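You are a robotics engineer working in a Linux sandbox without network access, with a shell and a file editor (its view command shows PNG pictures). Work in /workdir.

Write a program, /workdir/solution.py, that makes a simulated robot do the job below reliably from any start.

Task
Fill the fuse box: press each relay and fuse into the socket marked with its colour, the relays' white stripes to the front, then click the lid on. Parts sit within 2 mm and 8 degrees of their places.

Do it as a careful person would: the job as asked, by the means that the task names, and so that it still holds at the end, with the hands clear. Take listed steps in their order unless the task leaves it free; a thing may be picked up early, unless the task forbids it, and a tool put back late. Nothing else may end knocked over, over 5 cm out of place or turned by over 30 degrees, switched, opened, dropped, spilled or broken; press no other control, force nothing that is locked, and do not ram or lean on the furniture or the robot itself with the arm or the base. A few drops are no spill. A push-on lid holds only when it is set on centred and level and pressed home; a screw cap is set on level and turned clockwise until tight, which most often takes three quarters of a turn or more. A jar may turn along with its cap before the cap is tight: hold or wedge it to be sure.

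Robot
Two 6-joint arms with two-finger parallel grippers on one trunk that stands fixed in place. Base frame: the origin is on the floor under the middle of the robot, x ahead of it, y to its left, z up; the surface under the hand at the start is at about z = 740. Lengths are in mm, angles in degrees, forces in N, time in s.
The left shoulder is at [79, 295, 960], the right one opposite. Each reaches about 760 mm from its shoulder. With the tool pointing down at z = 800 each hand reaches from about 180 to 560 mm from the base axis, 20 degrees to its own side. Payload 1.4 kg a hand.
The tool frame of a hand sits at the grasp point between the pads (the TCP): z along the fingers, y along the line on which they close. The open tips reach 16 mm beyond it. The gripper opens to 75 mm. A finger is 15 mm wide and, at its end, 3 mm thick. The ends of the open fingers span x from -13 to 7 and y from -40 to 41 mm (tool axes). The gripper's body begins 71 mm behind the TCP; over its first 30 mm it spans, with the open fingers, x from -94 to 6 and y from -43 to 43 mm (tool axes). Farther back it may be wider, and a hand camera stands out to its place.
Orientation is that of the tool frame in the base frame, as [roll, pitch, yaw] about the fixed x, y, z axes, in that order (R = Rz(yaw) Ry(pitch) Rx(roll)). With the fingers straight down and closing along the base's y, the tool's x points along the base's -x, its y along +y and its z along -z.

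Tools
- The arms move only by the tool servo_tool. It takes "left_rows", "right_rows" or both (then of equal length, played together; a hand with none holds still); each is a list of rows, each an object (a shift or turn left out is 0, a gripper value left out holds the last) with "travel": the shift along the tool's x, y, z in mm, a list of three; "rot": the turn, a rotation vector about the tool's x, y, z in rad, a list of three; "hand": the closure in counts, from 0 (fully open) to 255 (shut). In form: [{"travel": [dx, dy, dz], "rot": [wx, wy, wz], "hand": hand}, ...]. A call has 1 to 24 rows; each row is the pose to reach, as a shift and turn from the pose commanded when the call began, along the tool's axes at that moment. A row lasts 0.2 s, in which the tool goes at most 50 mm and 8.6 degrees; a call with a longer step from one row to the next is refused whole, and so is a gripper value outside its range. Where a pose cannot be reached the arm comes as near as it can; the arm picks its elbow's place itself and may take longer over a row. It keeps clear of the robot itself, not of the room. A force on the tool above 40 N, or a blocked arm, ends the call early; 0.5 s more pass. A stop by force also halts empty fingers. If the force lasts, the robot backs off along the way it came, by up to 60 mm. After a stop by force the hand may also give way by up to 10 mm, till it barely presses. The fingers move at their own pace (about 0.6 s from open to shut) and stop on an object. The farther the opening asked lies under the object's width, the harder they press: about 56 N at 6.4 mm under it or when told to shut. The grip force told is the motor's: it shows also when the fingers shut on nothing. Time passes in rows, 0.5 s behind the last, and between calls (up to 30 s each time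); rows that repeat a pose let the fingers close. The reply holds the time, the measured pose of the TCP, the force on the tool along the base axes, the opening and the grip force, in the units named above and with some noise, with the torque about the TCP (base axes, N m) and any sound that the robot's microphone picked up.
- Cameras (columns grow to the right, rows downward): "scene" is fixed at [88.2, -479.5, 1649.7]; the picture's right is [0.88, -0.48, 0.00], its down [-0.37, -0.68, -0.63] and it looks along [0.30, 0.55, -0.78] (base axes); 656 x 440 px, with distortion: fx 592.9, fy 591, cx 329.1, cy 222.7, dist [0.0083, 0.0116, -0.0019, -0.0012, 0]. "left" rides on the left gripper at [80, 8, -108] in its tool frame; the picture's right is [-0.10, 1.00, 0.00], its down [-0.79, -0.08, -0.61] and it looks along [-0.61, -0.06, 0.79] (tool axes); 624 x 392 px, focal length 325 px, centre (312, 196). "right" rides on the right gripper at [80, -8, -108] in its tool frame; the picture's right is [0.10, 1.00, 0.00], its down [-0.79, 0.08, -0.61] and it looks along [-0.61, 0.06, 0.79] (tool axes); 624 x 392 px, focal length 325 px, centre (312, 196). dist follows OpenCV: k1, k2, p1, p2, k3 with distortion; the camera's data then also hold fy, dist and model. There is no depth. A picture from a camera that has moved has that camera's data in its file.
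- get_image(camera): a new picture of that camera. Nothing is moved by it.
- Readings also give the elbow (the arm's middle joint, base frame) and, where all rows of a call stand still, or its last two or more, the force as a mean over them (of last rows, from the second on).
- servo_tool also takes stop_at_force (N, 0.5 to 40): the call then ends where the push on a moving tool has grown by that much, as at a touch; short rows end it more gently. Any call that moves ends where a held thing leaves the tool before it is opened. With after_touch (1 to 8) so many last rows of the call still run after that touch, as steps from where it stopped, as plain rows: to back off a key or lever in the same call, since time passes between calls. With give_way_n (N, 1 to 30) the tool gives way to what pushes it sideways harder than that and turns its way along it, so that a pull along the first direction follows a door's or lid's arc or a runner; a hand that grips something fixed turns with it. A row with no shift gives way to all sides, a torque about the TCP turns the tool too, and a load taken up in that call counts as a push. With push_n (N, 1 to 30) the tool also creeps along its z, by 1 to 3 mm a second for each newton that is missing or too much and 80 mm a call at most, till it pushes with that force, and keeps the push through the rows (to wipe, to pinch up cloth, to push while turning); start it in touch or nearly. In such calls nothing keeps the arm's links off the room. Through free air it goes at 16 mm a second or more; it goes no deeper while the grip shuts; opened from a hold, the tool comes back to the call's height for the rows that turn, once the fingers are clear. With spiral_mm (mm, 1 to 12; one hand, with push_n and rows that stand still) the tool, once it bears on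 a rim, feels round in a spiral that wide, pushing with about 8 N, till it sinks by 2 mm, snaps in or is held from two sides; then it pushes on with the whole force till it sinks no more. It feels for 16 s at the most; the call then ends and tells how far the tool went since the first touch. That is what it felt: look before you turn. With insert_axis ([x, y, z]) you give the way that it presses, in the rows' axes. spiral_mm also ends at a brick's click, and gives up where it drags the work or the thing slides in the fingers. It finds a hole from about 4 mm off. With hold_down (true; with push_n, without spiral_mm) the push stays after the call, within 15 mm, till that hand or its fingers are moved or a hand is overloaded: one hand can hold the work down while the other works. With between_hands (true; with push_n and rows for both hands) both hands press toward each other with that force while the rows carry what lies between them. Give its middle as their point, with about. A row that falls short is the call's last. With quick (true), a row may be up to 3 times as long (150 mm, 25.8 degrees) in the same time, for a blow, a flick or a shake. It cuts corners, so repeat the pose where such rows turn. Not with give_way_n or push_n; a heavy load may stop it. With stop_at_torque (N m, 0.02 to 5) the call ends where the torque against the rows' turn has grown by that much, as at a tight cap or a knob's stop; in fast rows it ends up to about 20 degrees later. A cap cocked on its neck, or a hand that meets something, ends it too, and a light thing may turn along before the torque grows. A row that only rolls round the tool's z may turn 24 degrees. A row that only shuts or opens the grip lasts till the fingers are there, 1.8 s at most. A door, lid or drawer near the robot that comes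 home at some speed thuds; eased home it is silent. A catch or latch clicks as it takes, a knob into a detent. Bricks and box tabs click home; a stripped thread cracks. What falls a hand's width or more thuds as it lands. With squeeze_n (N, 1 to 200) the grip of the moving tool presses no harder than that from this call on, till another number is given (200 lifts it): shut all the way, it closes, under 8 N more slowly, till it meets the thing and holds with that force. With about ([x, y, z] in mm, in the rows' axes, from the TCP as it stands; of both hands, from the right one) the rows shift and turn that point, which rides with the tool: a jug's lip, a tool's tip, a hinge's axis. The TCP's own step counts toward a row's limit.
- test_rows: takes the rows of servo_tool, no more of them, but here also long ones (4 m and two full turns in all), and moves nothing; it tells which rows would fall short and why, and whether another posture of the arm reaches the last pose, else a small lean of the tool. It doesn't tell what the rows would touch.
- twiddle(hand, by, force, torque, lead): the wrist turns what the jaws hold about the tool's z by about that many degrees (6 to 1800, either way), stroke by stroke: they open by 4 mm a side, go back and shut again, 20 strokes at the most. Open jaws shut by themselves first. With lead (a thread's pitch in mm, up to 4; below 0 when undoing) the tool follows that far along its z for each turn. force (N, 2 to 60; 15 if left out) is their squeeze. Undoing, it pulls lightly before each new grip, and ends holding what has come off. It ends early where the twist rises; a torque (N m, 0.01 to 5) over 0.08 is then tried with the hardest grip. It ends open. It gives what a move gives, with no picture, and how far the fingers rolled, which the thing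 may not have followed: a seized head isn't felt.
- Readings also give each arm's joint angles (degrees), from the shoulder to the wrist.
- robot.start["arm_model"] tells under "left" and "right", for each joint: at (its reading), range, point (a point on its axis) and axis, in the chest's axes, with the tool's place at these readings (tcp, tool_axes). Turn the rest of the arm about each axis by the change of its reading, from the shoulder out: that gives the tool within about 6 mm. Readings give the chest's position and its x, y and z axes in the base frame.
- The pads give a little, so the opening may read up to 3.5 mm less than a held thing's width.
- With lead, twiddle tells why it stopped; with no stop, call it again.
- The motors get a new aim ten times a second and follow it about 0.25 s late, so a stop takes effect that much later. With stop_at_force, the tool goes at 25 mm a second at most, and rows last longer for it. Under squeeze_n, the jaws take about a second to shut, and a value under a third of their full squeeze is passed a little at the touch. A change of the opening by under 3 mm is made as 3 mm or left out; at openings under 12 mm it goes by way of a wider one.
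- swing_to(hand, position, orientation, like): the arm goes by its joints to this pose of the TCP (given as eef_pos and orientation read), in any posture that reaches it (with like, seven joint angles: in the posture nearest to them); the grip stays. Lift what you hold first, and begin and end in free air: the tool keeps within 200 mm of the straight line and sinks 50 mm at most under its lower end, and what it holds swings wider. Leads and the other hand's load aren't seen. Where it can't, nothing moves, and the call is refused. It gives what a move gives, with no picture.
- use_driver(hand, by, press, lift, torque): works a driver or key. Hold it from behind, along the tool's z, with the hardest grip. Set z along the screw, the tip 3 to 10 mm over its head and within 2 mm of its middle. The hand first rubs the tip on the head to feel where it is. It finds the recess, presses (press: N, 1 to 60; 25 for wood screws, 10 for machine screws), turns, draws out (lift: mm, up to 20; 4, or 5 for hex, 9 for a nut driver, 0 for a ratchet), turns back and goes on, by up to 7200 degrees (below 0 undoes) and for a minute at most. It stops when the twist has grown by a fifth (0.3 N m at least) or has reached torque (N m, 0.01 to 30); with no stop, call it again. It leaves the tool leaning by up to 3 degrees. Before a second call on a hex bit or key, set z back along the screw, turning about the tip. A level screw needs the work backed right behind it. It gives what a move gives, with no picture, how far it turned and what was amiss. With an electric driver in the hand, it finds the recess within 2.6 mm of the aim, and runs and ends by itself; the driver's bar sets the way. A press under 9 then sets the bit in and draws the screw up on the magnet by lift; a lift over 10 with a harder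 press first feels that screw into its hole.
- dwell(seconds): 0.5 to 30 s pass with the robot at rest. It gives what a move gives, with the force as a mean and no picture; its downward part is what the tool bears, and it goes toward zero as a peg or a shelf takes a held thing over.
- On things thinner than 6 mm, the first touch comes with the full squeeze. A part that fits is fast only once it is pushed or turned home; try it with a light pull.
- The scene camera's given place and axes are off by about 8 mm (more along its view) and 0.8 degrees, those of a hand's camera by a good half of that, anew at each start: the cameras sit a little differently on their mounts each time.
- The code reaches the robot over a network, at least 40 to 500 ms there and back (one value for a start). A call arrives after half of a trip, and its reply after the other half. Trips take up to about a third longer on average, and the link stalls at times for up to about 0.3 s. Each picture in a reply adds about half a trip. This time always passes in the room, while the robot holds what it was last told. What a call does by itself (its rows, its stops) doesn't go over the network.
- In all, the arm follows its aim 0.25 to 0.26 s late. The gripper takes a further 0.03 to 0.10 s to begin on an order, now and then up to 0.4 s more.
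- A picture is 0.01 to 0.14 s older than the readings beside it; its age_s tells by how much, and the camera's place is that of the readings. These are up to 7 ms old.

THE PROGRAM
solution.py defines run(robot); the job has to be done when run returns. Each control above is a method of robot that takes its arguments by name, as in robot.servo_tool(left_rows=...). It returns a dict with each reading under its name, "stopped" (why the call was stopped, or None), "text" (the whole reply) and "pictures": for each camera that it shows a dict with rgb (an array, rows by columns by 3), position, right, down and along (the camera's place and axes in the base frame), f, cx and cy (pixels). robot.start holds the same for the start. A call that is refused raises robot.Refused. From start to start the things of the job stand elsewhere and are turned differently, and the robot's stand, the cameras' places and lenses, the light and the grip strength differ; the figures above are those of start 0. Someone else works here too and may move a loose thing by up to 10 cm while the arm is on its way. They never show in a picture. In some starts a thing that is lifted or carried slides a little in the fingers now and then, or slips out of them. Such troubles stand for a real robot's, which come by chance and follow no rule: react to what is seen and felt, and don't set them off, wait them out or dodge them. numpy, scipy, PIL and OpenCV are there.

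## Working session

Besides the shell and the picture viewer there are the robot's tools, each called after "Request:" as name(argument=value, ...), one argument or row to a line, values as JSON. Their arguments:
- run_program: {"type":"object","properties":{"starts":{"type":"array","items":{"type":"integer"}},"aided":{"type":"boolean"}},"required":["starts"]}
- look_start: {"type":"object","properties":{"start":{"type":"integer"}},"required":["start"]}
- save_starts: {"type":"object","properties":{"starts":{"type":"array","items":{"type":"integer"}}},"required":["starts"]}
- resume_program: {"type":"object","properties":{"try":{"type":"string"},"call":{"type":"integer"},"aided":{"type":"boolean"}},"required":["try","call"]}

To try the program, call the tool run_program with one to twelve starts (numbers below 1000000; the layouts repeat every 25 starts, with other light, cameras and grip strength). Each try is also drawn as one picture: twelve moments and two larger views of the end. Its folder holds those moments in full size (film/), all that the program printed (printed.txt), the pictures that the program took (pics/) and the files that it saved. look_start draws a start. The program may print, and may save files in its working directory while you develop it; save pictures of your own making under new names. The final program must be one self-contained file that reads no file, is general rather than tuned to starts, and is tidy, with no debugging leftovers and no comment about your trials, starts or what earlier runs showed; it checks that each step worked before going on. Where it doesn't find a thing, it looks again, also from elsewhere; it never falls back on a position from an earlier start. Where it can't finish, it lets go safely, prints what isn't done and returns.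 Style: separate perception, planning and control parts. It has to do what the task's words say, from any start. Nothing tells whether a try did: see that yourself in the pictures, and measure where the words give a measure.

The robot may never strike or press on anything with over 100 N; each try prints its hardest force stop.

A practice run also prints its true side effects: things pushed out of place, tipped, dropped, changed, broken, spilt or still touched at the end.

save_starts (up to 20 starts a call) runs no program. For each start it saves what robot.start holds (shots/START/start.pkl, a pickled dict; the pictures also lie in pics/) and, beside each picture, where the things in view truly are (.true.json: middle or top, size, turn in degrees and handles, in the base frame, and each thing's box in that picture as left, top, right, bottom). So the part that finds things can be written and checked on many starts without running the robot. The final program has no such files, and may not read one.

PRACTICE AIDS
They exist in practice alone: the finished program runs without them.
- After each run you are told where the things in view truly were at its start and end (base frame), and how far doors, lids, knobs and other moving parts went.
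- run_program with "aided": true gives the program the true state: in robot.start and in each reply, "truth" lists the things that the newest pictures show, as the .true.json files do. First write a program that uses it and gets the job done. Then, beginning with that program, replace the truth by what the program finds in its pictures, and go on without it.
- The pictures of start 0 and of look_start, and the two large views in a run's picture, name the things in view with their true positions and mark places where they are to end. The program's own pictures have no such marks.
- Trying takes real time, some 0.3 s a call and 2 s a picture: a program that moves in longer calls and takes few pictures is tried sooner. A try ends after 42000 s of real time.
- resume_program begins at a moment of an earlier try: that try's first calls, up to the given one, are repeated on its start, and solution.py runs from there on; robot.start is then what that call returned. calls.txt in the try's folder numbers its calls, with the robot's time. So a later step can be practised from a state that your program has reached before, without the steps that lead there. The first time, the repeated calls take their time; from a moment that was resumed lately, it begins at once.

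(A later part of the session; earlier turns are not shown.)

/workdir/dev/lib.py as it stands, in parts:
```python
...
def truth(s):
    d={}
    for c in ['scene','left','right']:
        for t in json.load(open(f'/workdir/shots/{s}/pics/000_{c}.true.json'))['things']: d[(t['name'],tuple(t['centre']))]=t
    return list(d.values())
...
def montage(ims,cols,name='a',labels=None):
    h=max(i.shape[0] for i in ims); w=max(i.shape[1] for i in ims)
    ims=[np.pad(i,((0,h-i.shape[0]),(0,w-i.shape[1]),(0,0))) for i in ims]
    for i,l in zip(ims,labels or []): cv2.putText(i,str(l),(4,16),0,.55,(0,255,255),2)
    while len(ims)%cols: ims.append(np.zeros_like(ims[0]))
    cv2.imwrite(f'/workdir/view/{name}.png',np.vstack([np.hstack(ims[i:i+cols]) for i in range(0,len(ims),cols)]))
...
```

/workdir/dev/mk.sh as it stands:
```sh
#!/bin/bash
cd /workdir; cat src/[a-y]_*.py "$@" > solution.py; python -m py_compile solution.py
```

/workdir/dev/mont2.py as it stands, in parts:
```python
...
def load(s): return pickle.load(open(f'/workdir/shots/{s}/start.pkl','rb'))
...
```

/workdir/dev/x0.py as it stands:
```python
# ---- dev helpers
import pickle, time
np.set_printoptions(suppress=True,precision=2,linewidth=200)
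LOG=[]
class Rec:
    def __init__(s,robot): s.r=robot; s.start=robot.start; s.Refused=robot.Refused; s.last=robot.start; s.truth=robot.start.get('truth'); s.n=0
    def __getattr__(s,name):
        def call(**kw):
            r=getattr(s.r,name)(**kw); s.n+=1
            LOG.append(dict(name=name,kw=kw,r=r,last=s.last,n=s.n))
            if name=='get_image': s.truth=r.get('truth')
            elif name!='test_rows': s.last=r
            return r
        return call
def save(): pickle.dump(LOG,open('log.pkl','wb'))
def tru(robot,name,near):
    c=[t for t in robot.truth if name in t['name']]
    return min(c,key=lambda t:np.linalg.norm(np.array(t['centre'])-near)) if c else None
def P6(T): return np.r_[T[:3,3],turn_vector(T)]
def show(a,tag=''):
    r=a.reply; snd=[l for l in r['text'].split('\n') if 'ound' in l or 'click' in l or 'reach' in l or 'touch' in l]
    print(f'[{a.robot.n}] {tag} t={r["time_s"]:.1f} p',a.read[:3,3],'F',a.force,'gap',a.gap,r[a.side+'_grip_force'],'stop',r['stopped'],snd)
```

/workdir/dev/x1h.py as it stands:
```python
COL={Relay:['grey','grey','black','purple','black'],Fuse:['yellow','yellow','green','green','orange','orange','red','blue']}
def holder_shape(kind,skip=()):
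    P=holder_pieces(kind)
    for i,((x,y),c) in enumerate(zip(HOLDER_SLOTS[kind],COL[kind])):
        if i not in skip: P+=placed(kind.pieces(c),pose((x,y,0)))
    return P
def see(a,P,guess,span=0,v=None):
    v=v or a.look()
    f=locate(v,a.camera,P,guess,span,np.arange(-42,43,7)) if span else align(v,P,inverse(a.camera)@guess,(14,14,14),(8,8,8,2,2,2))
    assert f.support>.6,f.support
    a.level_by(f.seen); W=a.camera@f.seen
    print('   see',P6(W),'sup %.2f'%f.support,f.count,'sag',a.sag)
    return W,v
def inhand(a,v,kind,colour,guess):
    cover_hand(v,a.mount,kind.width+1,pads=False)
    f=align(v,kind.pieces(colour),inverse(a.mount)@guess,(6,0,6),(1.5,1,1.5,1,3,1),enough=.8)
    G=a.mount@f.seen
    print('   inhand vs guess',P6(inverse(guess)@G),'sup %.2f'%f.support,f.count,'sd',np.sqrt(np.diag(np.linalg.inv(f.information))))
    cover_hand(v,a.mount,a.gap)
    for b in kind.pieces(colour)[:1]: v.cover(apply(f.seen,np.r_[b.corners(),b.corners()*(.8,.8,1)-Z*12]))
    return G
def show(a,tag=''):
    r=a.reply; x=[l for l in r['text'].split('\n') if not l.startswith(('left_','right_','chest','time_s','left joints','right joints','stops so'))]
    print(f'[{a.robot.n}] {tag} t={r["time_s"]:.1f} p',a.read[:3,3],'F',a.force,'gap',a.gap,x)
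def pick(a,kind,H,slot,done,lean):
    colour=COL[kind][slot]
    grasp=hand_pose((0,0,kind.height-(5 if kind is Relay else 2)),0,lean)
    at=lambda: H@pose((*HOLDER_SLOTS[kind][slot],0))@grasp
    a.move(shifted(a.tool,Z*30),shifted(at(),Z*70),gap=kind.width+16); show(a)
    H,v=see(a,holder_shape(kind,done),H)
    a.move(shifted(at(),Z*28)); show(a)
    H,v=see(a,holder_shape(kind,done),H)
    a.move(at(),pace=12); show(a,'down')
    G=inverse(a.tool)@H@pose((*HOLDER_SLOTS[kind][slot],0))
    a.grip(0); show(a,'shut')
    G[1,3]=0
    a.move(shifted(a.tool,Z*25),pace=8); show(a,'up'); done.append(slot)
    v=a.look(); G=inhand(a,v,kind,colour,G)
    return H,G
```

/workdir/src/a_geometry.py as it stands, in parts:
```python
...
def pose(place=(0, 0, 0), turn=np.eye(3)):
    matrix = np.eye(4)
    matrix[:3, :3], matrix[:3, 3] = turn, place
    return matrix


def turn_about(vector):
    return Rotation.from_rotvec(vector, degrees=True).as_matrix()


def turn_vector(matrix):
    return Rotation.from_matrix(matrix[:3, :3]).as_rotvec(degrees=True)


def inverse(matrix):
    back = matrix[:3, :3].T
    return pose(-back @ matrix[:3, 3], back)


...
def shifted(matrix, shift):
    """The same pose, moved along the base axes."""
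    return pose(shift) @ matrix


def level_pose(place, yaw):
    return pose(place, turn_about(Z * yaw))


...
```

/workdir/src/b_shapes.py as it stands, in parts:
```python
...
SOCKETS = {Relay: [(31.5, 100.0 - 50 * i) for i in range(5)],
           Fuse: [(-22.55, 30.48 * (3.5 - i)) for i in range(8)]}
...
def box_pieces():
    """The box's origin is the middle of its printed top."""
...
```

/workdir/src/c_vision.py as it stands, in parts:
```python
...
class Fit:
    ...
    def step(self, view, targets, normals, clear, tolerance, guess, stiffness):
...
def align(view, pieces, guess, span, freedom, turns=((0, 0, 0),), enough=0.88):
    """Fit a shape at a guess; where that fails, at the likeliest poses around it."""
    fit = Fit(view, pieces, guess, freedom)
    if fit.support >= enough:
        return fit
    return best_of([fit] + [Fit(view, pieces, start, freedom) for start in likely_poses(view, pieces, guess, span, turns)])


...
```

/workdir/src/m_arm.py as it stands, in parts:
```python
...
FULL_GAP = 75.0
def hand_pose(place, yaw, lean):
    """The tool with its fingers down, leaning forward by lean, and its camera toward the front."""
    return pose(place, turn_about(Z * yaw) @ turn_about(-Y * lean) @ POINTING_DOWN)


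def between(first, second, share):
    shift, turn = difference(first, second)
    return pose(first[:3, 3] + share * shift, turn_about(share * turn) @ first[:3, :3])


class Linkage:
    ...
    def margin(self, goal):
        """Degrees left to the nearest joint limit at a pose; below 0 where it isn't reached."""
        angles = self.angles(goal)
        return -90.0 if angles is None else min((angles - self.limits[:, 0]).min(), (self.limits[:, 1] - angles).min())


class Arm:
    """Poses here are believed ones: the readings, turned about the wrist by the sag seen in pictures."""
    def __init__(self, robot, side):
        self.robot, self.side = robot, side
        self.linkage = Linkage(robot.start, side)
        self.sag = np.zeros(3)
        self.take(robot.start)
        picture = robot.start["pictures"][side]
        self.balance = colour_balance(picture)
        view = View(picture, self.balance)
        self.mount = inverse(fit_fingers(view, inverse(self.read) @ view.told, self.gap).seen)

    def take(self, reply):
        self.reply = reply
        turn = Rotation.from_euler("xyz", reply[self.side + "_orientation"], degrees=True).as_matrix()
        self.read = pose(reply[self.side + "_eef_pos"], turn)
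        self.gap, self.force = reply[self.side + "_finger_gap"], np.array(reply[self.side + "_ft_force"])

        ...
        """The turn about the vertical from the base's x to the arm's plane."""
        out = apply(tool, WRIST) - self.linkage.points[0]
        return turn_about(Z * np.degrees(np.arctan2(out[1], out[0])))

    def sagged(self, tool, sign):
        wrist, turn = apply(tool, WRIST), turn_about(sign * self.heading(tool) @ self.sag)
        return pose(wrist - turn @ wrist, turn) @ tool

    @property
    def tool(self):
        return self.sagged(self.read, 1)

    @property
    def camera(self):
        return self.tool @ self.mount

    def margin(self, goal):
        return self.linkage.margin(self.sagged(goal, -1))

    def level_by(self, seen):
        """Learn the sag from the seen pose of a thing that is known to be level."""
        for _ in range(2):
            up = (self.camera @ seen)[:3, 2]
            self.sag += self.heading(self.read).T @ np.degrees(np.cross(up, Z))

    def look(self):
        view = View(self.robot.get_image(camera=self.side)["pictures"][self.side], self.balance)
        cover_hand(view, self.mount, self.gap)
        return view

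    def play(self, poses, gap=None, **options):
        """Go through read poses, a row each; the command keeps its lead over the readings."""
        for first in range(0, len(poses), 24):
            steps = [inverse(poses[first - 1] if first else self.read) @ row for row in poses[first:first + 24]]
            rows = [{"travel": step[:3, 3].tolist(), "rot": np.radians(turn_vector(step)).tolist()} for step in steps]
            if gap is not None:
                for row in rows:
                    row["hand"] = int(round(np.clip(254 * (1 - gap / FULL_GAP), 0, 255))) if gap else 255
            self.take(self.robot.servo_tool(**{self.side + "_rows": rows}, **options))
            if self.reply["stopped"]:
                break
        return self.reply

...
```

```bash
cd /workdir; python - <<'E'
s=open('src/m_arm.py').read()
old=s[s.index('    def play(self'):]
new='''    def trim(self):
        """Take the command's present lead over the readings as the one to keep."""
        self.aim = self.read

    def play(self, goals, gap=None, **options):
        """Go through poses, a row each."""
        poses = [self.sagged(goal, -1) for goal in goals]
        for first in range(0, len(poses), 24):
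            steps = [inverse(self.aim) @ row for row in poses[first:first + 24]]
            rows = [{"travel": step[:3, 3].tolist(), "rot": np.radians(turn_vector(step)).tolist()} for step in steps]
            if gap is not None:
                for row in rows:
                    row["hand"] = int(round(np.clip(254 * (1 - gap / FULL_GAP), 0, 255))) if gap else 255
            self.take(self.robot.servo_tool(**{self.side + "_rows": rows}, **options))
            self.aim = self.aim @ steps[-1]
            if self.reply["stopped"]:
                self.trim()
                break
        return self.reply

    def move(self, *goals, pace=35.0, gap=None, settle=1, **options):
        """Go in straight lines through the goals, at most pace mm a row, and ease into the last."""
        corners = [self.goal, *goals]
        lengths = [max(np.linalg.norm(shift) / pace, np.linalg.norm(turn) / 6.5, 1e-6)
                   for shift, turn in map(difference, corners, corners[1:])]
        marks = np.r_[0, np.cumsum(lengths)]
        count = int(np.ceil(marks[-1])) + 2
        speeds = np.minimum(np.minimum(0.5 * np.arange(1, count + 1), 0.25 * 2.0 ** np.arange(count)[::-1]), 1)
        poses = []
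        for way in np.cumsum(speeds) / speeds.sum() * marks[-1]:
            leg = min(np.searchsorted(marks, way), len(lengths)) - 1
            poses.append(between(corners[leg], corners[leg + 1], (way - marks[leg]) / lengths[leg]))
        return self.play(poses + poses[-1:] * settle, gap, **options)

    def grip(self, gap, **options):
        return self.play([self.goal] * 2, gap, **options)


'''
s=s.replace(old,new)
s=s.replace('''        self.take(robot.start)
''','''        self.take(robot.start)
        self.trim()
''')
s=s.replace('''    @property
    def camera(self):''','''    @property
    def goal(self):
        return self.sagged(self.aim, 1)

    @property
    def camera(self):''')
open('src/m_arm.py','w').write(s)
h=open('dev/x1h.py').read()
h=h.replace("a.level_by(f.seen); W=a.camera@f.seen","a.level_by(f.seen); W=a.camera@f.seen; a.trim()").replace("shifted(a.tool,Z*25)","shifted(a.goal,Z*25)")
open('dev/x1h.py','w').write(h)
E
cat > dev/x4.py <<'E'
def trials(a,kind,box,H,slot,sock,lean,bsag,variants):
    robot=a.robot; done=[]; P=box_pieces()
    colour=COL[kind][slot]
    H,G=pick(a,kind,H,slot,done,lean); a.sag=bsag; G0=G
    piv=pose((-12 if kind is Fuse else -9.5,0,-12))
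    def S(depth,dx=0,dy=0,tilt=0): return box@pose((SOCKETS[kind][sock][0]+dx,SOCKETS[kind][sock][1]+dy,12-depth))@piv@pose(turn=turn_about(-Y*tilt))@inverse(piv)@inverse(G)
    def rel(tag):
        v=a.look(); g=inhand(a,v,kind,colour,G0); f=align(v,P,inverse(a.camera)@box,(14,14,14),(8,8,8,2,2,2))
        r=P6(inverse(f.seen@pose((*SOCKETS[kind][sock],12))@piv)@inverse(a.mount)@G@piv)
        print('REL',tag,r,'lead',a.aim[:3,3]-a.read[:3,3],'F',a.force,'%.2f'%f.support); return r
    a.move(shifted(a.goal,Z*40),S(-60),S(-30)); show(a)
    v=a.look(); G=inhand(a,v,kind,colour,G0); box,v=see(a,P,box,v=v)
    for (T,d,A,slide,dy) in variants:
        x=4
        a.move(S(-22,x,dy,T),S(-8,x,dy,T),pace=8); v=a.look(); G=inhand(a,v,kind,colour,G0); box,v=see(a,P,box,v=v)
        print('TRIAL',kind.name,(T,d,A,slide,dy),'hover',P6(inverse(S(0)@G@piv)@a.tool@G@piv))
        a.play([S(k,x,dy,T) for k in (-6,-4,-2,0,d-.7,d,d)]); rel('touch')
        a.play([S(d,x,dy+w*A,T) for w in (.25,.5,.75,1,1,.7,.4,.2,0,-.2,-.4,-.6,-.8,-1,-1,-.6,-.3,0,0)]); rel('sweep')
        a.play([S(d+1,x-slide*w,dy,T) for w in (.15,.3,.45,.6,.75,.9,1,1)]); rel('slide')
        a.play([S(d+1+2*w,x-slide+(slide-x-2)*w*w,dy,T*(1-w)-w) for w in (.2,.4,.6,.8,1,1)]+[S(6,0,dy,0)]*2); r=rel('level')
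        print('RESULT','IN' if r[2]<-2.5 else 'out',tru(robot,kind.name,a.tool[:3,3])['centre'])
        a.move(S(-12,0,dy),pace=5)
    a.move(shifted(a.goal,Z*40))
def run(robot):
    robot=Rec(robot)
    V=[(8,2,6,10,0),(8,2,6,10,2),(8,2,6,10,-2),(8,3.5,7,12,0),(8,3.5,7,12,2),(8,3.5,7,12,-2),(8,1,5,9,1),(8,1,5,9,-1),(12,3,7,11,2),(12,3,7,11,-2)]
    try:
        a=Arm(robot,'right'); kind=Fuse
        a.move(hand_pose((400,-20,930),0,10)); show(a)
        box,v=see(a,box_pieces(),level_pose((525,50,776),0),110); bsag=a.sag.copy()
        a.move(hand_pose((400,-200,930),0,0)); show(a)
        H,v=see(a,holder_shape(kind),level_pose((480,-200,760),0),200)
        trials(a,kind,box,H,4,6,22,bsag,V)
        a.move(shifted(a.goal,Z*40),hand_pose((330,-330,950),0,0))
        a=Arm(robot,'left'); kind=Relay
        a.move(hand_pose((400,230,930),0,0)); show(a)
        box,v=see(a,box_pieces(),level_pose((525,50,776),0),110); bsag=a.sag.copy()
        a.move(hand_pose((400,330,930),0,0)); show(a)
        H,v=see(a,holder_shape(kind),level_pose((420,300,760),0),200)
        trials(a,kind,box,H,2,1,18,bsag,V)
    finally: save()
E
dev/mk.sh dev/x0.py dev/x1h.py dev/x4.py
```

```text
(no output)
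```

Request:
run_program(
  starts=[0],
  aided=true,
)

```text
start 0: the program ran to its end; ended at 455 s after 251 calls; force stops 0; side effects: relay1 is still touched; fuse0 is still touched; picture: runs/012_start0/film.png
truly, at the start (base frame, mm): grey relay middle [420.0, 422.0, 767.0], turned -66.0 degrees; black relay middle [444.0, 369.0, 767.0], turned -66.0 degrees; purple relay middle [461.0, 472.0, 767.0], turned -66.0 degrees; black relay middle [485.0, 419.0, 767.0], turned -66.0 degrees; grey relay middle [397.0, 475.0, 767.0], turned -66.0 degrees; orange fuse middle [537.0, -113.0, 765.0], turned -89.0 degrees; yellow fuse middle [479.0, -114.0, 765.0], turned -89.0 degrees; blue fuse middle [538.0, -251.0, 765.0], turned -89.0 degrees; green fuse middle [480.0, -206.0, 765.0], turned -89.0 degrees; red fuse middle [538.0, -205.0, 765.0], turned -89.0 degrees; yellow fuse middle [479.0, -160.0, 765.0], turned -89.0 degrees; orange fuse middle [537.0, -159.0, 765.0], turned -89.0 degrees; green fuse middle [480.0, -252.0, 765.0], turned -89.0 degrees; fuse box lid middle [620.0, 428.0, 773.0], turned -93.0 degrees; relay holder middle [447.0, 434.0, 750.0], turned -66.0 degrees; scrap tray middle [405.0, -670.0, 754.0], turned -90.0 degrees
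truly, at the end (base frame, mm): grey relay middle [420.0, 422.0, 767.0], turned -66.0 degrees; black relay middle [552.0, 169.0, 844.0], turned -90.0 degrees; purple relay middle [461.0, 472.0, 767.0], turned -66.0 degrees; black relay middle [485.0, 419.0, 767.0], turned -66.0 degrees; grey relay middle [397.0, 475.0, 767.0], turned -66.0 degrees; orange fuse middle [333.0, -329.0, 935.0], turned -88.0 degrees; yellow fuse middle [479.0, -114.0, 765.0], turned -89.0 degrees; green fuse middle [480.0, -206.0, 765.0], turned -89.0 degrees; red fuse middle [538.0, -205.0, 765.0], turned -89.0 degrees; yellow fuse middle [479.0, -160.0, 765.0], turned -89.0 degrees; orange fuse middle [537.0, -159.0, 765.0], turned -89.0 degrees; green fuse middle [480.0, -252.0, 765.0], turned -89.0 degrees; fuse box lid middle [620.0, 428.0, 773.0], turned -93.0 degrees; leaflet middle [811.0, 94.0, 873.0], turned -90.0 degrees; fuse holder middle [508.0, -182.0, 750.0], turned -89.0 degrees; relay holder middle [446.0, 434.0, 750.0], turned -66.0 degrees
00
   inhand vs guess [ 0.25  0.29 -0.87  0.78 -0.85 -0.19] sup 0.91 102 sd [0.42 0.23 0.32 0.56 0.35 0.62]
REL level [ 0.12 -0.04 -4.03  1.12 -0.11 -0.17] lead [-0.72 -1.53 -1.37] F [-1.7  0.7  3.6] 1.00
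RESULT IN [552.0, 170.0, 792.0]
   inhand vs guess [ 0.32  0.19 -0.99  0.64 -0.67 -0.02] sup 0.99 111 sd [0.35 0.21 0.28 0.52 0.34 0.57]
   see [509.02 114.4  780.62   0.    -0.    -1.68] sup 1.00 817 sag [-0.96  3.26  0.  ]
TRIAL relay (12, 3, 7, 11, 2) hover [  3.71   1.27   6.86   0.01 -11.86  -0.04]
   inhand vs guess [ 0.38  0.19 -1.03  0.63 -0.65  0.07] sup 0.94 105 sd [0.39 0.22 0.3  0.54 0.35 0.56]
REL touch [  4.15   1.31  -0.94  -0.03 -12.39  -0.19] lead [-0.08 -1.36 -1.73] F [-0.7  0.7  5.3] 1.00
   inhand vs guess [ 0.24  0.19 -0.94  0.63 -0.58 -0.  ] sup 0.89 100 sd [0.42 0.21 0.31 0.52 0.36 0.58]
REL sweep [  7.37  -1.81  -0.94  -0.01 -13.14  -0.35] lead [-2.98  1.14 -2.13] F [ 2.7 -2.5  4.7] 1.00
   inhand vs guess [ 0.34  0.16 -1.01  0.57 -0.64  0.05] sup 0.94 105 sd [0.37 0.2  0.29 0.51 0.34 0.56]
REL slide [  3.08  -0.54  -1.73  -0.34 -14.27  -0.27] lead [-8.28  1.39 -2.93] F [ 3.8 -1.7  2.1] 1.00
   inhand vs guess [ 0.29  0.29 -0.88  0.81 -0.84 -0.22] sup 0.95 106 sd [0.41 0.23 0.32 0.56 0.36 0.61]
REL level [ 0.2  -0.06 -3.9   0.41 -0.13 -0.13] lead [-0.98  0.5  -1.35] F [ 4.2 -0.1  4.6] 1.00
RESULT IN [552.0, 170.0, 792.0]
   inhand vs guess [ 0.06  0.22 -0.85  0.65 -0.51  0.01] sup 0.99 111 sd [0.35 0.21 0.28 0.52 0.34 0.58]
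   see [508.78 114.59 780.72   0.     0.    -1.56] sup 1.00 814 sag [-1.01  3.31  0.  ]
TRIAL relay (12, 3, 7, 11, -2) hover [  3.45  -1.21   8.44  -0.01 -11.92  -0.13]
   inhand vs guess [ 0.36  0.2  -1.02  0.65 -0.59  0.02] sup 0.94 105 sd [0.38 0.21 0.29 0.52 0.35 0.57]
REL touch [  4.45  -2.48  -0.85  -0.03 -12.08  -0.22] lead [-0.52  0.78 -1.62] F [-0.2  0.4  4.8] 1.00
   inhand vs guess [ 0.25  0.17 -0.95  0.54 -0.52  0.06] sup 0.96 107 sd [0.39 0.2  0.29 0.52 0.35 0.57]
REL sweep [  5.7   -1.31  -0.94   1.17 -12.6   -0.28] lead [-1.92 -1.72 -1.62] F [ 3.1 -1.8  6.1] 1.00
   inhand vs guess [ 0.42  0.16 -1.06  0.6  -0.58  0.04] sup 0.97 109 sd [0.39 0.21 0.3  0.53 0.34 0.56]
REL slide [  0.43  -0.08  -3.7    0.7  -13.5   -0.07] lead [-6.22 -0.3  -1.02] F [ 4.3 -1.5 -0.1] 1.00
   inhand vs guess [ 0.24  0.26 -0.87  0.74 -0.74 -0.11] sup 0.93 104 sd [0.41 0.23 0.32 0.55 0.35 0.61]
REL level [-0.08 -0.07 -3.9   1.23 -0.12  0.09] lead [-1.03 -2.54 -1.33] F [ 5.7 -0.8  4.6] 1.00
RESULT IN [552.0, 169.0, 792.0]
```

```bash
cd /workdir; grep -E "^(TRIAL|REL|RESULT)" runs/012_start0/printed.txt | cut -c1-130 | sed 's/  */ /g'
```

```text
TRIAL fuse (8, 2, 6, 10, 0) hover [ 7.73 -0.02 12.96 -0.37 -7.7 -0.13]
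REL touch [ 3.42 -0.37 -1.01 -0.5 -8.13 0.09] lead [ 0.26 0.72 -0.46] F [4. 4.4 4.3] 0.97
REL sweep [ 3.78 0.43 -0.97 -0.29 -8.27 0.08] lead [ 0.46 -0.58 -0.56] F [-6.2 -5.6 2.4] 0.97
REL slide [ 3.12 0.3 -1.26 -0.28 -10.06 -0.35] lead [-7.1 -0.66 -1.98] F [5.3 4.6 2. ] 0.97
REL level [ 0.46 -0.21 -4.48 -0.05 -0.63 -0.29] lead [ 0.04 0.73 -1.11] F [5.5 5. 5.2] 0.98
RESULT IN [498.0, 44.0, 789.0]
TRIAL fuse (8, 2, 6, 10, 2) hover [ 3.38 2.85 6.64 -0.05 -8.12 -0.18]
REL touch [ 3.28 2.53 -0.32 0.02 -8.32 -0.01] lead [-0.03 0.81 -1.25] F [0.2 1.1 3.7] 0.96
REL sweep [ 5.03 3.66 -0.21 0.35 -8.52 -0.01] lead [-0.63 -1.39 -1.85] F [-5.4 -6.2 0.8] 0.97
REL slide [ 4.56 3.61 -0.36 0.26 -10.28 -0.29] lead [-8.09 -1.68 -3.28] F [5.3 5.2 1. ] 0.97
REL level [-0.06 4.23 -0.24 0.34 -0.52 0.25] lead [-1.06 0.02 -4.58] F [-7.1 -5.1 5.3] 0.98
RESULT out [497.0, 48.0, 793.0]
TRIAL fuse (8, 2, 6, 10, -2) hover [ 4.6 -2.13 9.96 0.18 -8.17 -0.34]
REL touch [ 4.37 -1.72 -0.38 -0.14 -8.25 0.06] lead [-0.19 -0.38 -1.31] F [-1.4 0. 5.4] 0.98
REL sweep [ 4.84 -0.93 -0.92 -0.16 -8.5 0.29] lead [-1.19 -0.68 -0.61] F [-5.5 -6.3 2.7] 0.97
REL slide [ 4.84 -0.91 -1.04 -0.26 -10.22 0.04] lead [-8.75 -1.59 -2.43] F [5.2 3.1 1.9] 0.97
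REL level [ 0.63 -0.36 -4.66 0.15 -0.65 0.1 ] lead [-1.42 -0.17 -1.12] F [0.9 1.7 3.7] 0.98
RESULT IN [498.0, 44.0, 789.0]
TRIAL fuse (8, 3.5, 7, 12, 0) hover [ 3.75 0.52 6.9 -0.1 -7.83 0.09]
REL touch [ 3.75 -0.05 -0.98 -0.17 -8.16 0.11] lead [-0.37 0.99 -1.85] F [0. 1.4 5.3] 0.96
REL sweep [ 3.75 0.12 -0.97 -0.08 -8.06 0.32] lead [ 0.13 -0.01 -2.05] F [-6.6 -5.2 2.4] 0.96
REL slide [ 3.42 0.21 -1.26 0.07 -10.39 -0.05] lead [-9.05 -0.31 -3.78] F [6.6 3.9 2.4] 0.96
REL level [ 0.61 -0.34 -4.54 -0.29 -0.55 0.19] lead [-1.1 1.29 -1.2 ] F [4.4 4. 5.6] 0.98
RESULT IN [498.0, 44.0, 789.0]
TRIAL fuse (8, 3.5, 7, 12, 2) hover [ 2.76 1.03 6.27 0. -7.88 0.17]
REL touch [ 5.25 3.18 -0.34 0.16 -8.11 0.23] lead [-1.3 -0.91 -2.84] F [ 1.6 -0.2 3.5] 0.98
REL sweep [ 6.24 4.29 -0.35 0.61 -8.44 0.26] lead [-1.8 -1.91 -2.74] F [-4.6 -5.1 0.4] 0.97
REL slide [ 5.03 4.18 -0.37 0.14 -10.44 -0.2 ] lead [-10.28 -2.51 -4.08] F [-0.8 -2. 1.1] 0.96
REL level [ 0.8 5.52 -0.73 0.52 -0.51 0.25] lead [-1.72 -1.89 -4.47] F [3.6 4.6 7.7] 0.98
RESULT out [498.0, 49.0, 793.0]
TRIAL fuse (8, 3.5, 7, 12, -2) hover [ 4.84 -1.01 10.81 0.72 -6.48 -0.44]
REL touch [ 4.2 -2.2 -0.58 -0.62 -8.36 0.1 ] lead [-0.83 0.97 -2.44] F [2.7 3.5 5.6] 0.96
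REL sweep [ 4.32 -2.08 -0.59 -0.43 -8.38 0.33] lead [-0.43 0.37 -1.74] F [-6.4 -5.1 5.7] 0.97
REL slide [ 4.23 -2.04 -0.59 -0.54 -10.51 -0.13] lead [-10.11 -0.33 -4.08] F [5.8 4. 2.1] 0.97
REL level [ 1.14 -0.26 -4.68 -0.08 -0.52 0.18] lead [-1.78 -0.49 -1.38] F [4.3 4.7 4.6] 0.98
RESULT IN [498.0, 44.0, 789.0]
TRIAL fuse (8, 1, 5, 9, 1) hover [ 4.44 1.47 8.53 -0.43 -7.69 -0.04]
REL touch [ 3.6 0.29 -1.26 -0.25 -8.16 0.3 ] lead [0.05 0.91 0.29] F [1.3 0.3 2.6] 0.96
REL sweep [ 4.64 1.05 -0.48 -0.05 -8.61 0.46] lead [-0.85 0.41 -0.41] F [-4.8 -4.7 0.5] 0.97
REL slide [ 1.29 -0.21 -3.7 -0.41 -9.37 0.35] lead [-4.92 0.77 0.76] F [ 6.5 4.8 -0.5] 0.96
REL level [ 1.17 -0.31 -4.6 -0.08 -0.61 0.22] lead [-1.39 1.76 -0.98] F [4.5 4.5 4.1] 0.98
RESULT IN [498.0, 44.0, 789.0]
TRIAL fuse (8, 1, 5, 9, -1) hover [ 3.44 -0.97 7.85 0.13 -8.21 -0.08]
REL touch [ 3.62 -0.86 -1.19 0.09 -8.22 -0. ] lead [-0.01 0.32 0.19] F [-0.1 -0.3 1.9] 0.96
REL sweep [ 4.74 -0.15 -1.14 0.3 -8.38 0.09] lead [-0.91 -0.18 -0.01] F [-4.4 -5.4 1. ] 0.96
REL slide [ 4.42 -0.14 -1.34 0.15 -9.99 -0.08] lead [-7.67 -0.94 -1.23] F [4.6 4.3 1.6] 0.95
REL level [ 1.24 -0.26 -4.63 0.33 -0.6 0.17] lead [-1.66 0.38 -1.01] F [-2.7 -1.7 3.5] 0.97
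RESULT IN [498.0, 44.0, 789.0]
TRIAL fuse (12, 3, 7, 11, 2) hover [ 4.46 2.27 7.37 -0.17 -11.9 0.3 ]
REL touch [ 4.12 1.27 -0.58 -0.29 -12.22 0.25] lead [ 0.06 0.42 -1.54] F [0.2 0.3 5.6] 0.96
REL sweep [ 5.07 2.8 -0.58 0.51 -12.62 0.31] lead [-0.24 -0.88 -2.24] F [-4.5 -5.3 2.5] 0.96
REL slide [ 4.96 2.83 -0.57 0.11 -14.56 -0.35] lead [-8.83 -1.72 -3.59] F [4.6 3.6 2.1] 0.95
REL level [ 0.67 3.78 -0.63 0.68 -0.88 0.32] lead [-0.89 -0.28 -4.23] F [2.4 3.6 8.5] 0.99
RESULT out [497.0, 48.0, 793.0]
TRIAL fuse (12, 3, 7, 11, -2) hover [ 4.2 -2.58 8.64 0.12 -11.94 -0.02]
REL touch [ 4.08 -2.35 -0.57 -0.1 -12.15 -0.01] lead [ 0.17 0.27 -1.95] F [-1.9 -0.4 4.7] 0.95
REL sweep [ 4.85 -0.65 -1.45 0.38 -12.36 0.16] lead [-0.33 -1.33 -1.15] F [-4.9 -4.4 3.6] 0.95
REL slide [ 1.63 -0.14 -3.8 0.05 -13.83 -0.38] lead [-6.42 -2.67 -1.2 ] F [ 5.9 3.9 -0.6] 0.93
REL level [ 1.37 -0.25 -4.6 0.41 -0.81 -0.06] lead [-1.09 -1.13 -1.01] F [4.1 4.2 4.8] 0.97
RESULT IN [498.0, 44.0, 789.0]
TRIAL relay (8, 2, 6, 10, 0) hover [ 4.35 0.68 6.3 -0.78 -6.28 -0.09]
REL touch [ 3.15 0.72 -1.36 0.06 -7.69 -0.21] lead [ 0.57 -1.13 -0.33] F [ 2.7 -0.5 4.8] 1.00
REL sweep [ 3.86 -0.23 -1.28 0.84 -7.98 -0.43] lead [-0.33 -1.13 -0.23] F [ 2.3 -2.6 5.1] 1.00
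REL slide [ 2.78 0.04 -1.53 0.21 -9.81 -0.37] lead [-7.13 0.3 -1.73] F [ 5. -2.2 2.4] 1.00
REL level [ 0.05 -0.11 -4.46 0.68 -0.43 -0.48] lead [-0.65 -1.1 -0.81] F [ 4.8 -3.1 5.4] 1.00
RESULT IN [552.0, 170.0, 791.0]
TRIAL relay (8, 2, 6, 10, 2) hover [ 3.53 2.11 6.68 0.16 -7.86 -0.29]
REL touch [ 4.5 1.57 -0.96 0.01 -8.2 -0.08] lead [-0.72 -0.88 -0.94] F [ 2.2 -1.1 3.1] 1.00
REL sweep [ 6.65 -3.42 -0.98 -0.16 -8.59 -0.18] lead [-3.12 2.42 -1.04] F [ 4.4 -3.2 3. ] 1.00
REL slide [ 2.76 -2.11 -0.96 -0.51 -9.78 -0.14] lead [-7.62 2.44 -2.54] F [ 5.3 -3.1 2. ] 1.00
REL level [ 0.18 -0.18 -3.68 0.18 -0.14 0.06] lead [-0.86 0.56 -1.49] F [ 0. -0.2 2.8] 1.00
RESULT IN [552.0, 170.0, 792.0]
TRIAL relay (8, 2, 6, 10, -2) hover [ 4.2 -1.95 6.95 0.36 -9. -0.02]
REL touch [ 4.94 -2.49 -0.96 0.37 -8.3 -0.06] lead [-1.21 -1.28 -0.62] F [-0.1 0. 0.6] 1.00
REL sweep [ 6.92 -8. -1.99 -0.58 -8.81 -0.13] lead [-3.01 2.42 -0.22] F [ 1.9 -2.9 0.5] 1.00
REL slide [ 6.26 -7.5 -1.3 -0.98 -10.5 0.03] lead [-10.2 3.94 -2.42] F [ 6.3 -1.2 -0.4] 1.00
REL level [ 0.55 -5.02 -1.06 0.18 -0.37 0.15] lead [-0.74 1.06 -3.43] F [ 3.8 -1.2 7.3] 1.00
RESULT out [552.0, 165.0, 795.0]
TRIAL relay (8, 3.5, 7, 12, 0) hover [ 5.07 -0.33 8.99 -0.23 -8.27 0.5 ]
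REL touch [ 3.85 0.11 -1.25 0.14 -7.96 -0.13] lead [ 0.01 -0.15 -1.66] F [ 2.4 -0.9 6.7] 1.00
REL sweep [ 3.9 -0.76 -1.26 0.88 -8.25 -0.74] lead [-0.29 -0.55 -1.46] F [ 1.4 -2. 8.5] 1.00
REL slide [ 3.82 -0.74 -1.34 0.23 -10.31 -0.68] lead [-9.79 1.63 -3.26] F [ 5.2 -1.2 3. ] 1.00
REL level [ 0.07 0.01 -4.27 0.96 -0.24 -0.39] lead [-0.73 -1.21 -0.89] F [ 5.7 -2.3 4.9] 1.00
RESULT IN [552.0, 170.0, 792.0]
TRIAL relay (8, 3.5, 7, 12, 2) hover [ 3.16 1.95 7.69 0.24 -8.16 -0.09]
REL touch [ 4.86 1.52 -0.78 0.21 -8.38 -0.11] lead [-0.85 -0.49 -1.83] F [-4.1 2.1 4.9] 1.00
REL sweep [ 6.55 -0.11 -0.8 0.12 -8.71 -0.34] lead [-2.15 0.11 -2.23] F [ 3.5 -2.1 5.3] 1.00
REL slide [ 6.58 -0.12 -0.78 -0.48 -10.89 -0.29] lead [-11.85 2.57 -3.83] F [ 5.3 -0.5 3.6] 1.00
REL level [ 0.03 -0.03 -3.7 0.05 -0.28 -0.33] lead [-0.42 0.84 -1.6 ] F [ 6. -1.3 4.1] 1.00
RESULT IN [552.0, 170.0, 792.0]
TRIAL relay (8, 3.5, 7, 12, -2) hover [ 4.45 -1.45 7.78 0.13 -7.81 -0.5 ]
REL touch [ 4.09 -1.66 -0.96 -0.03 -8.09 -0.25] lead [-0.09 -0.51 -1.83] F [-0.9 1.2 3.7] 1.00
REL sweep [ 5.37 -1.32 -1.09 0.77 -8.51 -0.13] lead [-1.19 -1.71 -1.83] F [ 3. -1.4 5.7] 1.00
REL slide [ 3.31 -0.93 -1.46 0.17 -10.29 0.08] lead [-8.79 0.57 -3.23] F [4.9 0.9 2.4] 1.00
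REL level [ 0.16 -0.12 -3.81 0.97 -0.19 0.08] lead [-0.54 -1.88 -1.31] F [ 2.8 -1.5 4.1] 1.00
RESULT IN [552.0, 170.0, 792.0]
TRIAL relay (8, 1, 5, 9, 1) hover [ 3.55 1.38 7.2 -0.24 -8.06 0.28]
REL touch [ 4.43 0.3 1.15 -0.02 -8.04 0.17] lead [-0.03 0.8 -1.61] F [-0.4 0.2 1.7] 1.00
REL sweep [ 4.72 -3.28 -0.77 0.05 -8.31 -0.23] lead [-0.93 1.8 -0.61] F [ 4.6 -2.1 1. ] 1.00
REL slide [ 1.7 -2.27 -0.75 -0.2 -9.21 -0.2 ] lead [-5.83 1.71 -1.51] F [ 5.4 -0.4 1.3] 1.00
REL level [-0. -0.07 -3.61 0.77 -0.35 0.02] lead [-0.01 0.03 -1.15] F [-6.5 1.2 2.3] 1.00
RESULT IN [552.0, 170.0, 792.0]
TRIAL relay (8, 1, 5, 9, -1) hover [ 4.68 -1.31 9.31 0. -7.84 -0.05]
REL touch [ 3.58 -1.05 -1.31 0.04 -7.81 -0.05] lead [0.32 0.14 0.13] F [-2.3 1.3 2.1] 1.00
REL sweep [ 4.65 -1.18 -1.19 0.85 -8.21 -0.17] lead [-1.08 -1.06 -0.17] F [ 2.3 -1.5 3.2] 1.00
REL slide [ 0.31 -0.05 -3.21 0.57 -8.98 -0.15] lead [-4.68 -0.34 0.23] F [ 4.9 -1.2 -0.6] 1.00
REL level [ 0.12 -0.04 -4.03 1.12 -0.11 -0.17] lead [-0.72 -1.53 -1.37] F [-1.7 0.7 3.6] 1.00
RESULT IN [552.0, 170.0, 792.0]
TRIAL relay (12, 3, 7, 11, 2) hover [ 3.71 1.27 6.86 0.01 -11.86 -0.04]
REL touch [ 4.15 1.31 -0.94 -0.03 -12.39 -0.19] lead [-0.08 -1.36 -1.73] F [-0.7 0.7 5.3] 1.00
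REL sweep [ 7.37 -1.81 -0.94 -0.01 -13.14 -0.35] lead [-2.98 1.14 -2.13] F [ 2.7 -2.5 4.7] 1.00
REL slide [ 3.08 -0.54 -1.73 -0.34 -14.27 -0.27] lead [-8.28 1.39 -2.93] F [ 3.8 -1.7 2.1] 1.00
REL level [ 0.2 -0.06 -3.9 0.41 -0.13 -0.13] lead [-0.98 0.5 -1.35] F [ 4.2 -0.1 4.6] 1.00
RESULT IN [552.0, 170.0, 792.0]
TRIAL relay (12, 3, 7, 11, -2) hover [ 3.45 -1.21 8.44 -0.01 -11.92 -0.13]
REL touch [ 4.45 -2.48 -0.85 -0.03 -12.08 -0.22] lead [-0.52 0.78 -1.62] F [-0.2 0.4 4.8] 1.00
REL sweep [ 5.7 -1.31 -0.94 1.17 -12.6 -0.28] lead [-1.92 -1.72 -1.62] F [ 3.1 -1.8 6.1] 1.00
REL slide [ 0.43 -0.08 -3.7 0.7 -13.5 -0.07] lead [-6.22 -0.3 -1.02] F [ 4.3 -1.5 -0.1] 1.00
REL level [-0.08 -0.07 -3.9 1.23 -0.12 0.09] lead [-1.03 -2.54 -1.33] F [ 5.7 -0.8 4.6] 1.00
RESULT IN [552.0, 169.0, 792.0]
```

```bash
cd /workdir
cat > dev/x5.py <<'E'
def run(robot):
    robot=Rec(robot)
    try:
        a=Arm(robot,'left')
        a.move(hand_pose((400,330,930),0,0)); v=a.look()
        t=tru(robot,'lid',(0,0,0)); print(t); c=np.array(t['centre']); yaw=t['yaw']+90
        for d,h,lean,yy in [((-120,-40),930,15,0),((-60,0),900,25,0),((0,0),870,30,0),((0,0),835,30,0),((-30,-100),860,30,0),((-60,0),840,30,0)]:
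            T=hand_pose((c[0]+d[0],c[1]+d[1],h),yaw+yy,lean); print(a.margin(T))
            if a.margin(T)>0: a.move(T); show(a); v=a.look()
    finally: save()
E
dev/mk.sh dev/x0.py dev/x1h.py dev/x5.py; python - <<'E'
exec(open('/workdir/dev/lib.py').read())
for s in range(25):
    T=truth(s); l=[t for t in T if 'lid' in t['name']]; print(s,[ (t['centre'],t['yaw']+90) for t in l], [(t['name'][:5],t['centre'][:2],t['yaw']+90) for t in T if 'holder' in t['name']])
E
```

```text
0 [([620.0, 428.0, 773.0], -3.0)] [('relay', [447.0, 434.0], 24.0)]
1 [([609.0, 353.0, 773.0], -3.0)] [('relay', [431.0, 250.0], 38.0), ('fuse ', [553.0, -239.0], -7.0)]
2 [([620.0, 404.0, 773.0], -7.0)] [('relay', [376.0, 364.0], -12.0), ('fuse ', [422.0, -176.0], -14.0)]
3 [([561.0, 395.0, 773.0], 21.0)] [('fuse ', [363.0, -160.0], 22.0), ('relay', [353.0, 287.0], 21.0)]
4 [([590.0, 429.0, 773.0], 8.0)] [('relay', [344.0, 329.0], 17.0)]
5 [([596.0, 365.0, 773.0], -3.0)] [('fuse ', [347.0, -253.0], -23.0), ('relay', [381.0, 287.0], 20.0)]
6 [([616.0, 349.0, 773.0], -4.0)] [('relay', [382.0, 195.0], -11.0), ('fuse ', [343.0, -208.0], -10.0)]
7 [([622.0, 333.0, 773.0], -1.0)] [('relay', [469.0, 295.0], -14.0), ('fuse ', [488.0, -289.0], -17.0)]
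8 [([578.0, 323.0, 773.0], 6.0)] [('relay', [384.0, 267.0], 10.0), ('fuse ', [456.0, -298.0], 4.0)]
9 [([578.0, 358.0, 773.0], 26.0)] [('relay', [357.0, 185.0], 21.0)]
10 [([630.0, 350.0, 773.0], 15.0)] [('fuse ', [346.0, -205.0], 5.0), ('relay', [345.0, 284.0], 29.0)]
11 [([565.0, 335.0, 773.0], 5.0)] [('relay', [397.0, 278.0], 7.0), ('fuse ', [453.0, -251.0], -27.0)]
12 [([611.0, 367.0, 773.0], -11.0)] [('relay', [410.0, 294.0], 25.0), ('fuse ', [416.0, -211.0], 35.0)]
13 [([627.0, 311.0, 773.0], -6.0)] [('relay', [473.0, 298.0], -7.0), ('fuse ', [400.0, -249.0], 26.0)]
14 [([620.0, 220.0, 773.0], 0.0)] [('relay', [463.0, 177.0], 20.0), ('fuse ', [518.0, -374.0], -22.0)]
15 [([610.0, 303.0, 773.0], -3.0)] [('relay', [454.0, 269.0], -5.0), ('fuse ', [468.0, -256.0], -9.0)]
16 [([617.0, 359.0, 773.0], 161.0)] [('relay', [415.0, 260.0], -22.0)]
17 [([596.0, 305.0, 773.0], 1.0)] [('relay', [410.0, 289.0], -7.0)]
18 [([605.0, 350.0, 773.0], 0.0)] [('relay', [407.0, 271.0], 36.0), ('fuse ', [483.0, -301.0], -37.0)]
19 [([610.0, 395.0, 773.0], 10.0)] [('relay', [447.0, 337.0], -4.0)]
20 [([627.0, 308.0, 773.0], -1.0)] [('relay', [448.0, 270.0], 28.0)]
21 [([620.0, 287.0, 773.0], -1.0)] [('fuse ', [407.0, -310.0], 35.0), ('relay', [439.0, 217.0], 17.0)]
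22 [([583.0, 283.0, 773.0], 4.0)] [('relay', [412.0, 186.0], 24.0), ('fuse ', [469.0, -355.0], -26.0)]
23 [([620.0, 248.0, 773.0], 3.0)] [('fuse ', [390.0, -255.0], 37.0), ('relay', [458.0, 162.0], -13.0)]
24 [([613.0, 371.0, 773.0], 5.0)] [('relay', [442.0, 290.0], 23.0)]
```

Request:
run_program(
  starts=[1,2],
  aided=true,
)

```text
start 1: the program ran to its end; ended at 14 s after 14 calls; force stops 0; side effects: none; picture: runs/013_start1/film.png
truly, at the start (base frame, mm): grey relay middle [409.0, 232.0, 767.0], turned -52.0 degrees; black relay middle [444.0, 186.0, 767.0], turned -52.0 degrees; purple relay middle [436.0, 291.0, 767.0], turned -52.0 degrees; black relay middle [472.0, 245.0, 767.0], turned -52.0 degrees; grey relay middle [373.0, 278.0, 767.0], turned -52.0 degrees; orange fuse middle [590.0, -174.0, 765.0], turned -97.0 degrees; yellow fuse middle [532.0, -167.0, 765.0], turned -97.0 degrees; blue fuse middle [573.0, -311.0, 765.0], turned -97.0 degrees; green fuse middle [521.0, -259.0, 765.0], turned -97.0 degrees; red fuse middle [578.0, -266.0, 765.0], turned -97.0 degrees; yellow fuse middle [527.0, -213.0, 765.0], turned -97.0 degrees; orange fuse middle [584.0, -220.0, 765.0], turned -97.0 degrees; green fuse middle [515.0, -304.0, 765.0], turned -97.0 degrees; fuse box lid middle [609.0, 353.0, 773.0], turned -93.0 degrees; relay holder middle [431.0, 250.0, 750.0], turned -52.0 degrees; fuse holder middle [553.0, -239.0, 750.0], turned -97.0 degrees
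truly, at the end (base frame, mm): grey relay middle [409.0, 232.0, 767.0], turned -52.0 degrees; black relay middle [444.0, 186.0, 767.0], turned -52.0 degrees; purple relay middle [436.0, 291.0, 767.0], turned -52.0 degrees; black relay middle [472.0, 245.0, 767.0], turned -52.0 degrees; grey relay middle [373.0, 278.0, 767.0], turned -52.0 degrees; orange fuse middle [590.0, -174.0, 765.0], turned -97.0 degrees; yellow fuse middle [532.0, -167.0, 765.0], turned -97.0 degrees; blue fuse middle [573.0, -311.0, 765.0], turned -97.0 degrees; green fuse middle [521.0, -259.0, 765.0], turned -97.0 degrees; red fuse middle [578.0, -266.0, 765.0], turned -97.0 degrees; yellow fuse middle [527.0, -213.0, 765.0], turned -97.0 degrees; orange fuse middle [584.0, -220.0, 765.0], turned -97.0 degrees; green fuse middle [515.0, -304.0, 765.0], turned -97.0 degrees; fuse box lid middle [609.0, 353.0, 773.0], turned -93.0 degrees; relay holder middle [431.0, 250.0, 750.0], turned -52.0 degrees; fuse holder middle [553.0, -239.0, 750.0], turned -97.0 degrees
{'name': 'fuse box lid', 'centre': [609.0, 353.0, 773.0], 'size': [266.0, 126.0, 66.0], 'yaw': -93.0, 'tilt': 0, 'foot_top_z': [740.0, 806.0]}
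29.441383263491282
[3]  t=4.7 p [487.3 313.9 931. ] F [-5.2  0.9 -0.8] gap 75.0 []
43.96793285802657
[5]  t=6.7 p [548.7 352.3 901.2] F [0.3 0.1 0.3] gap 75.0 []
48.73981132442695
[7]  t=8.4 p [607.1 354.2 871.5] F [-6.1 -0.9 -1.7] gap 75.0 []
55.34795287320338
[9]  t=9.9 p [606.8 354.6 836.4] F [-4.2 -1.1  1.6] gap 75.0 []
57.132157854364436
[11]  t=12.1 p [578.2 254.9 858.5] F [ 5.8  1.4 -0.7] gap 75.0 []
64.80863167641729
[13]  t=14.2 p [547.6 352.4 838.3] F [ 4.9  0.1 -1.6] gap 75.0 []

start 2: the program ran to its end; ended at 19 s after 14 calls; force stops 0; side effects: none; picture: runs/013_start2/film.png
truly, at the start (base frame, mm): grey relay middle [348.0, 370.0, 767.0], turned -102.0 degrees; black relay middle [336.0, 313.0, 767.0], turned -102.0 degrees; purple relay middle [410.0, 386.0, 767.0], turned -102.0 degrees; black relay middle [398.0, 329.0, 767.0], turned -102.0 degrees; grey relay middle [360.0, 426.0, 767.0], turned -102.0 degrees; orange fuse middle [467.0, -116.0, 765.0], turned -104.0 degrees; yellow fuse middle [411.0, -102.0, 765.0], turned -104.0 degrees; blue fuse middle [434.0, -250.0, 765.0], turned -104.0 degrees; green fuse middle [389.0, -192.0, 765.0], turned -104.0 degrees; red fuse middle [445.0, -205.0, 765.0], turned -104.0 degrees; yellow fuse middle [400.0, -147.0, 765.0], turned -104.0 degrees; orange fuse middle [456.0, -161.0, 765.0], turned -104.0 degrees; green fuse middle [378.0, -236.0, 765.0], turned -104.0 degrees; fuse box lid middle [620.0, 404.0, 773.0], turned -97.0 degrees; relay holder middle [376.0, 364.0, 750.0], turned -102.0 degrees; fuse holder middle [422.0, -176.0, 750.0], turned -104.0 degrees
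truly, at the end (base frame, mm): grey relay middle [348.0, 370.0, 767.0], turned -102.0 degrees; black relay middle [336.0, 313.0, 767.0], turned -102.0 degrees; purple relay middle [410.0, 386.0, 767.0], turned -102.0 degrees; black relay middle [398.0, 329.0, 767.0], turned -102.0 degrees; grey relay middle [360.0, 426.0, 767.0], turned -102.0 degrees; orange fuse middle [467.0, -116.0, 765.0], turned -104.0 degrees; yellow fuse middle [411.0, -102.0, 765.0], turned -104.0 degrees; blue fuse middle [434.0, -250.0, 765.0], turned -104.0 degrees; green fuse middle [389.0, -192.0, 765.0], turned -104.0 degrees; red fuse middle [445.0, -205.0, 765.0], turned -104.0 degrees; yellow fuse middle [400.0, -147.0, 765.0], turned -104.0 degrees; orange fuse middle [456.0, -161.0, 765.0], turned -104.0 degrees; green fuse middle [378.0, -236.0, 765.0], turned -104.0 degrees; fuse box lid middle [620.0, 404.0, 773.0], turned -97.0 degrees; relay holder middle [376.0, 364.0, 750.0], turned -102.0 degrees; fuse holder middle [422.0, -176.0, 750.0], turned -104.0 degrees
{'name': 'fuse box lid', 'centre': [620.0, 404.0, 773.0], 'size': [266.0, 126.0, 66.0], 'yaw': -97.0, 'tilt': 0, 'foot_top_z': [740.0, 806.0]}
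26.562455071297265
[3]  t=5.3 p [499.3 363.7 931.1] F [-6.  -0.6 -1.8] gap 75.0 []
39.00552161892887
[5]  t=7.9 p [558.2 403.2 901.1] F [-6.7 -1.1 -0.6] gap 75.0 []
41.83509706088659
[7]  t=10.4 p [621.1 405.1 872.7] F [-7.4 -2.2 -2. ] gap 75.0 []
48.88684922882361
[9]  t=12.6 p [618.8 404.5 836.8] F [-0.8  0.7  0.8] gap 75.0 []
55.18025201485962
[11]  t=15.4 p [588.2 303.8 857. ] F [-0.1  0.1 -1. ] gap 75.0 []
60.0726699730277
[13]  t=18.3 p [558.1 403.2 838. ] F [ 1.6  0.3 -1.3] gap 75.0 []
```

```bash
cd /workdir; python - <<'E'
exec(open('/workdir/dev/lib.py').read())
L=pickle.load(open('runs/013_start1/log.pkl','rb'))
ims=[e['r']['pictures']['left']['rgb'][::-1,::-1,::-1].copy() for e in L if e['name']=='get_image']
montage(ims[:6],2)
L=pickle.load(open('runs/013_start2/log.pkl','rb'))
ims=[e['r']['pictures']['left']['rgb'][::-1,::-1,::-1].copy() for e in L if e['name']=='get_image']
montage([cv2.resize(i,None,fx=1.5,fy=1.5,interpolation=cv2.INTER_CUBIC) for i in ims[3:5]],1,'b')
E
```

```text
(no output)
```

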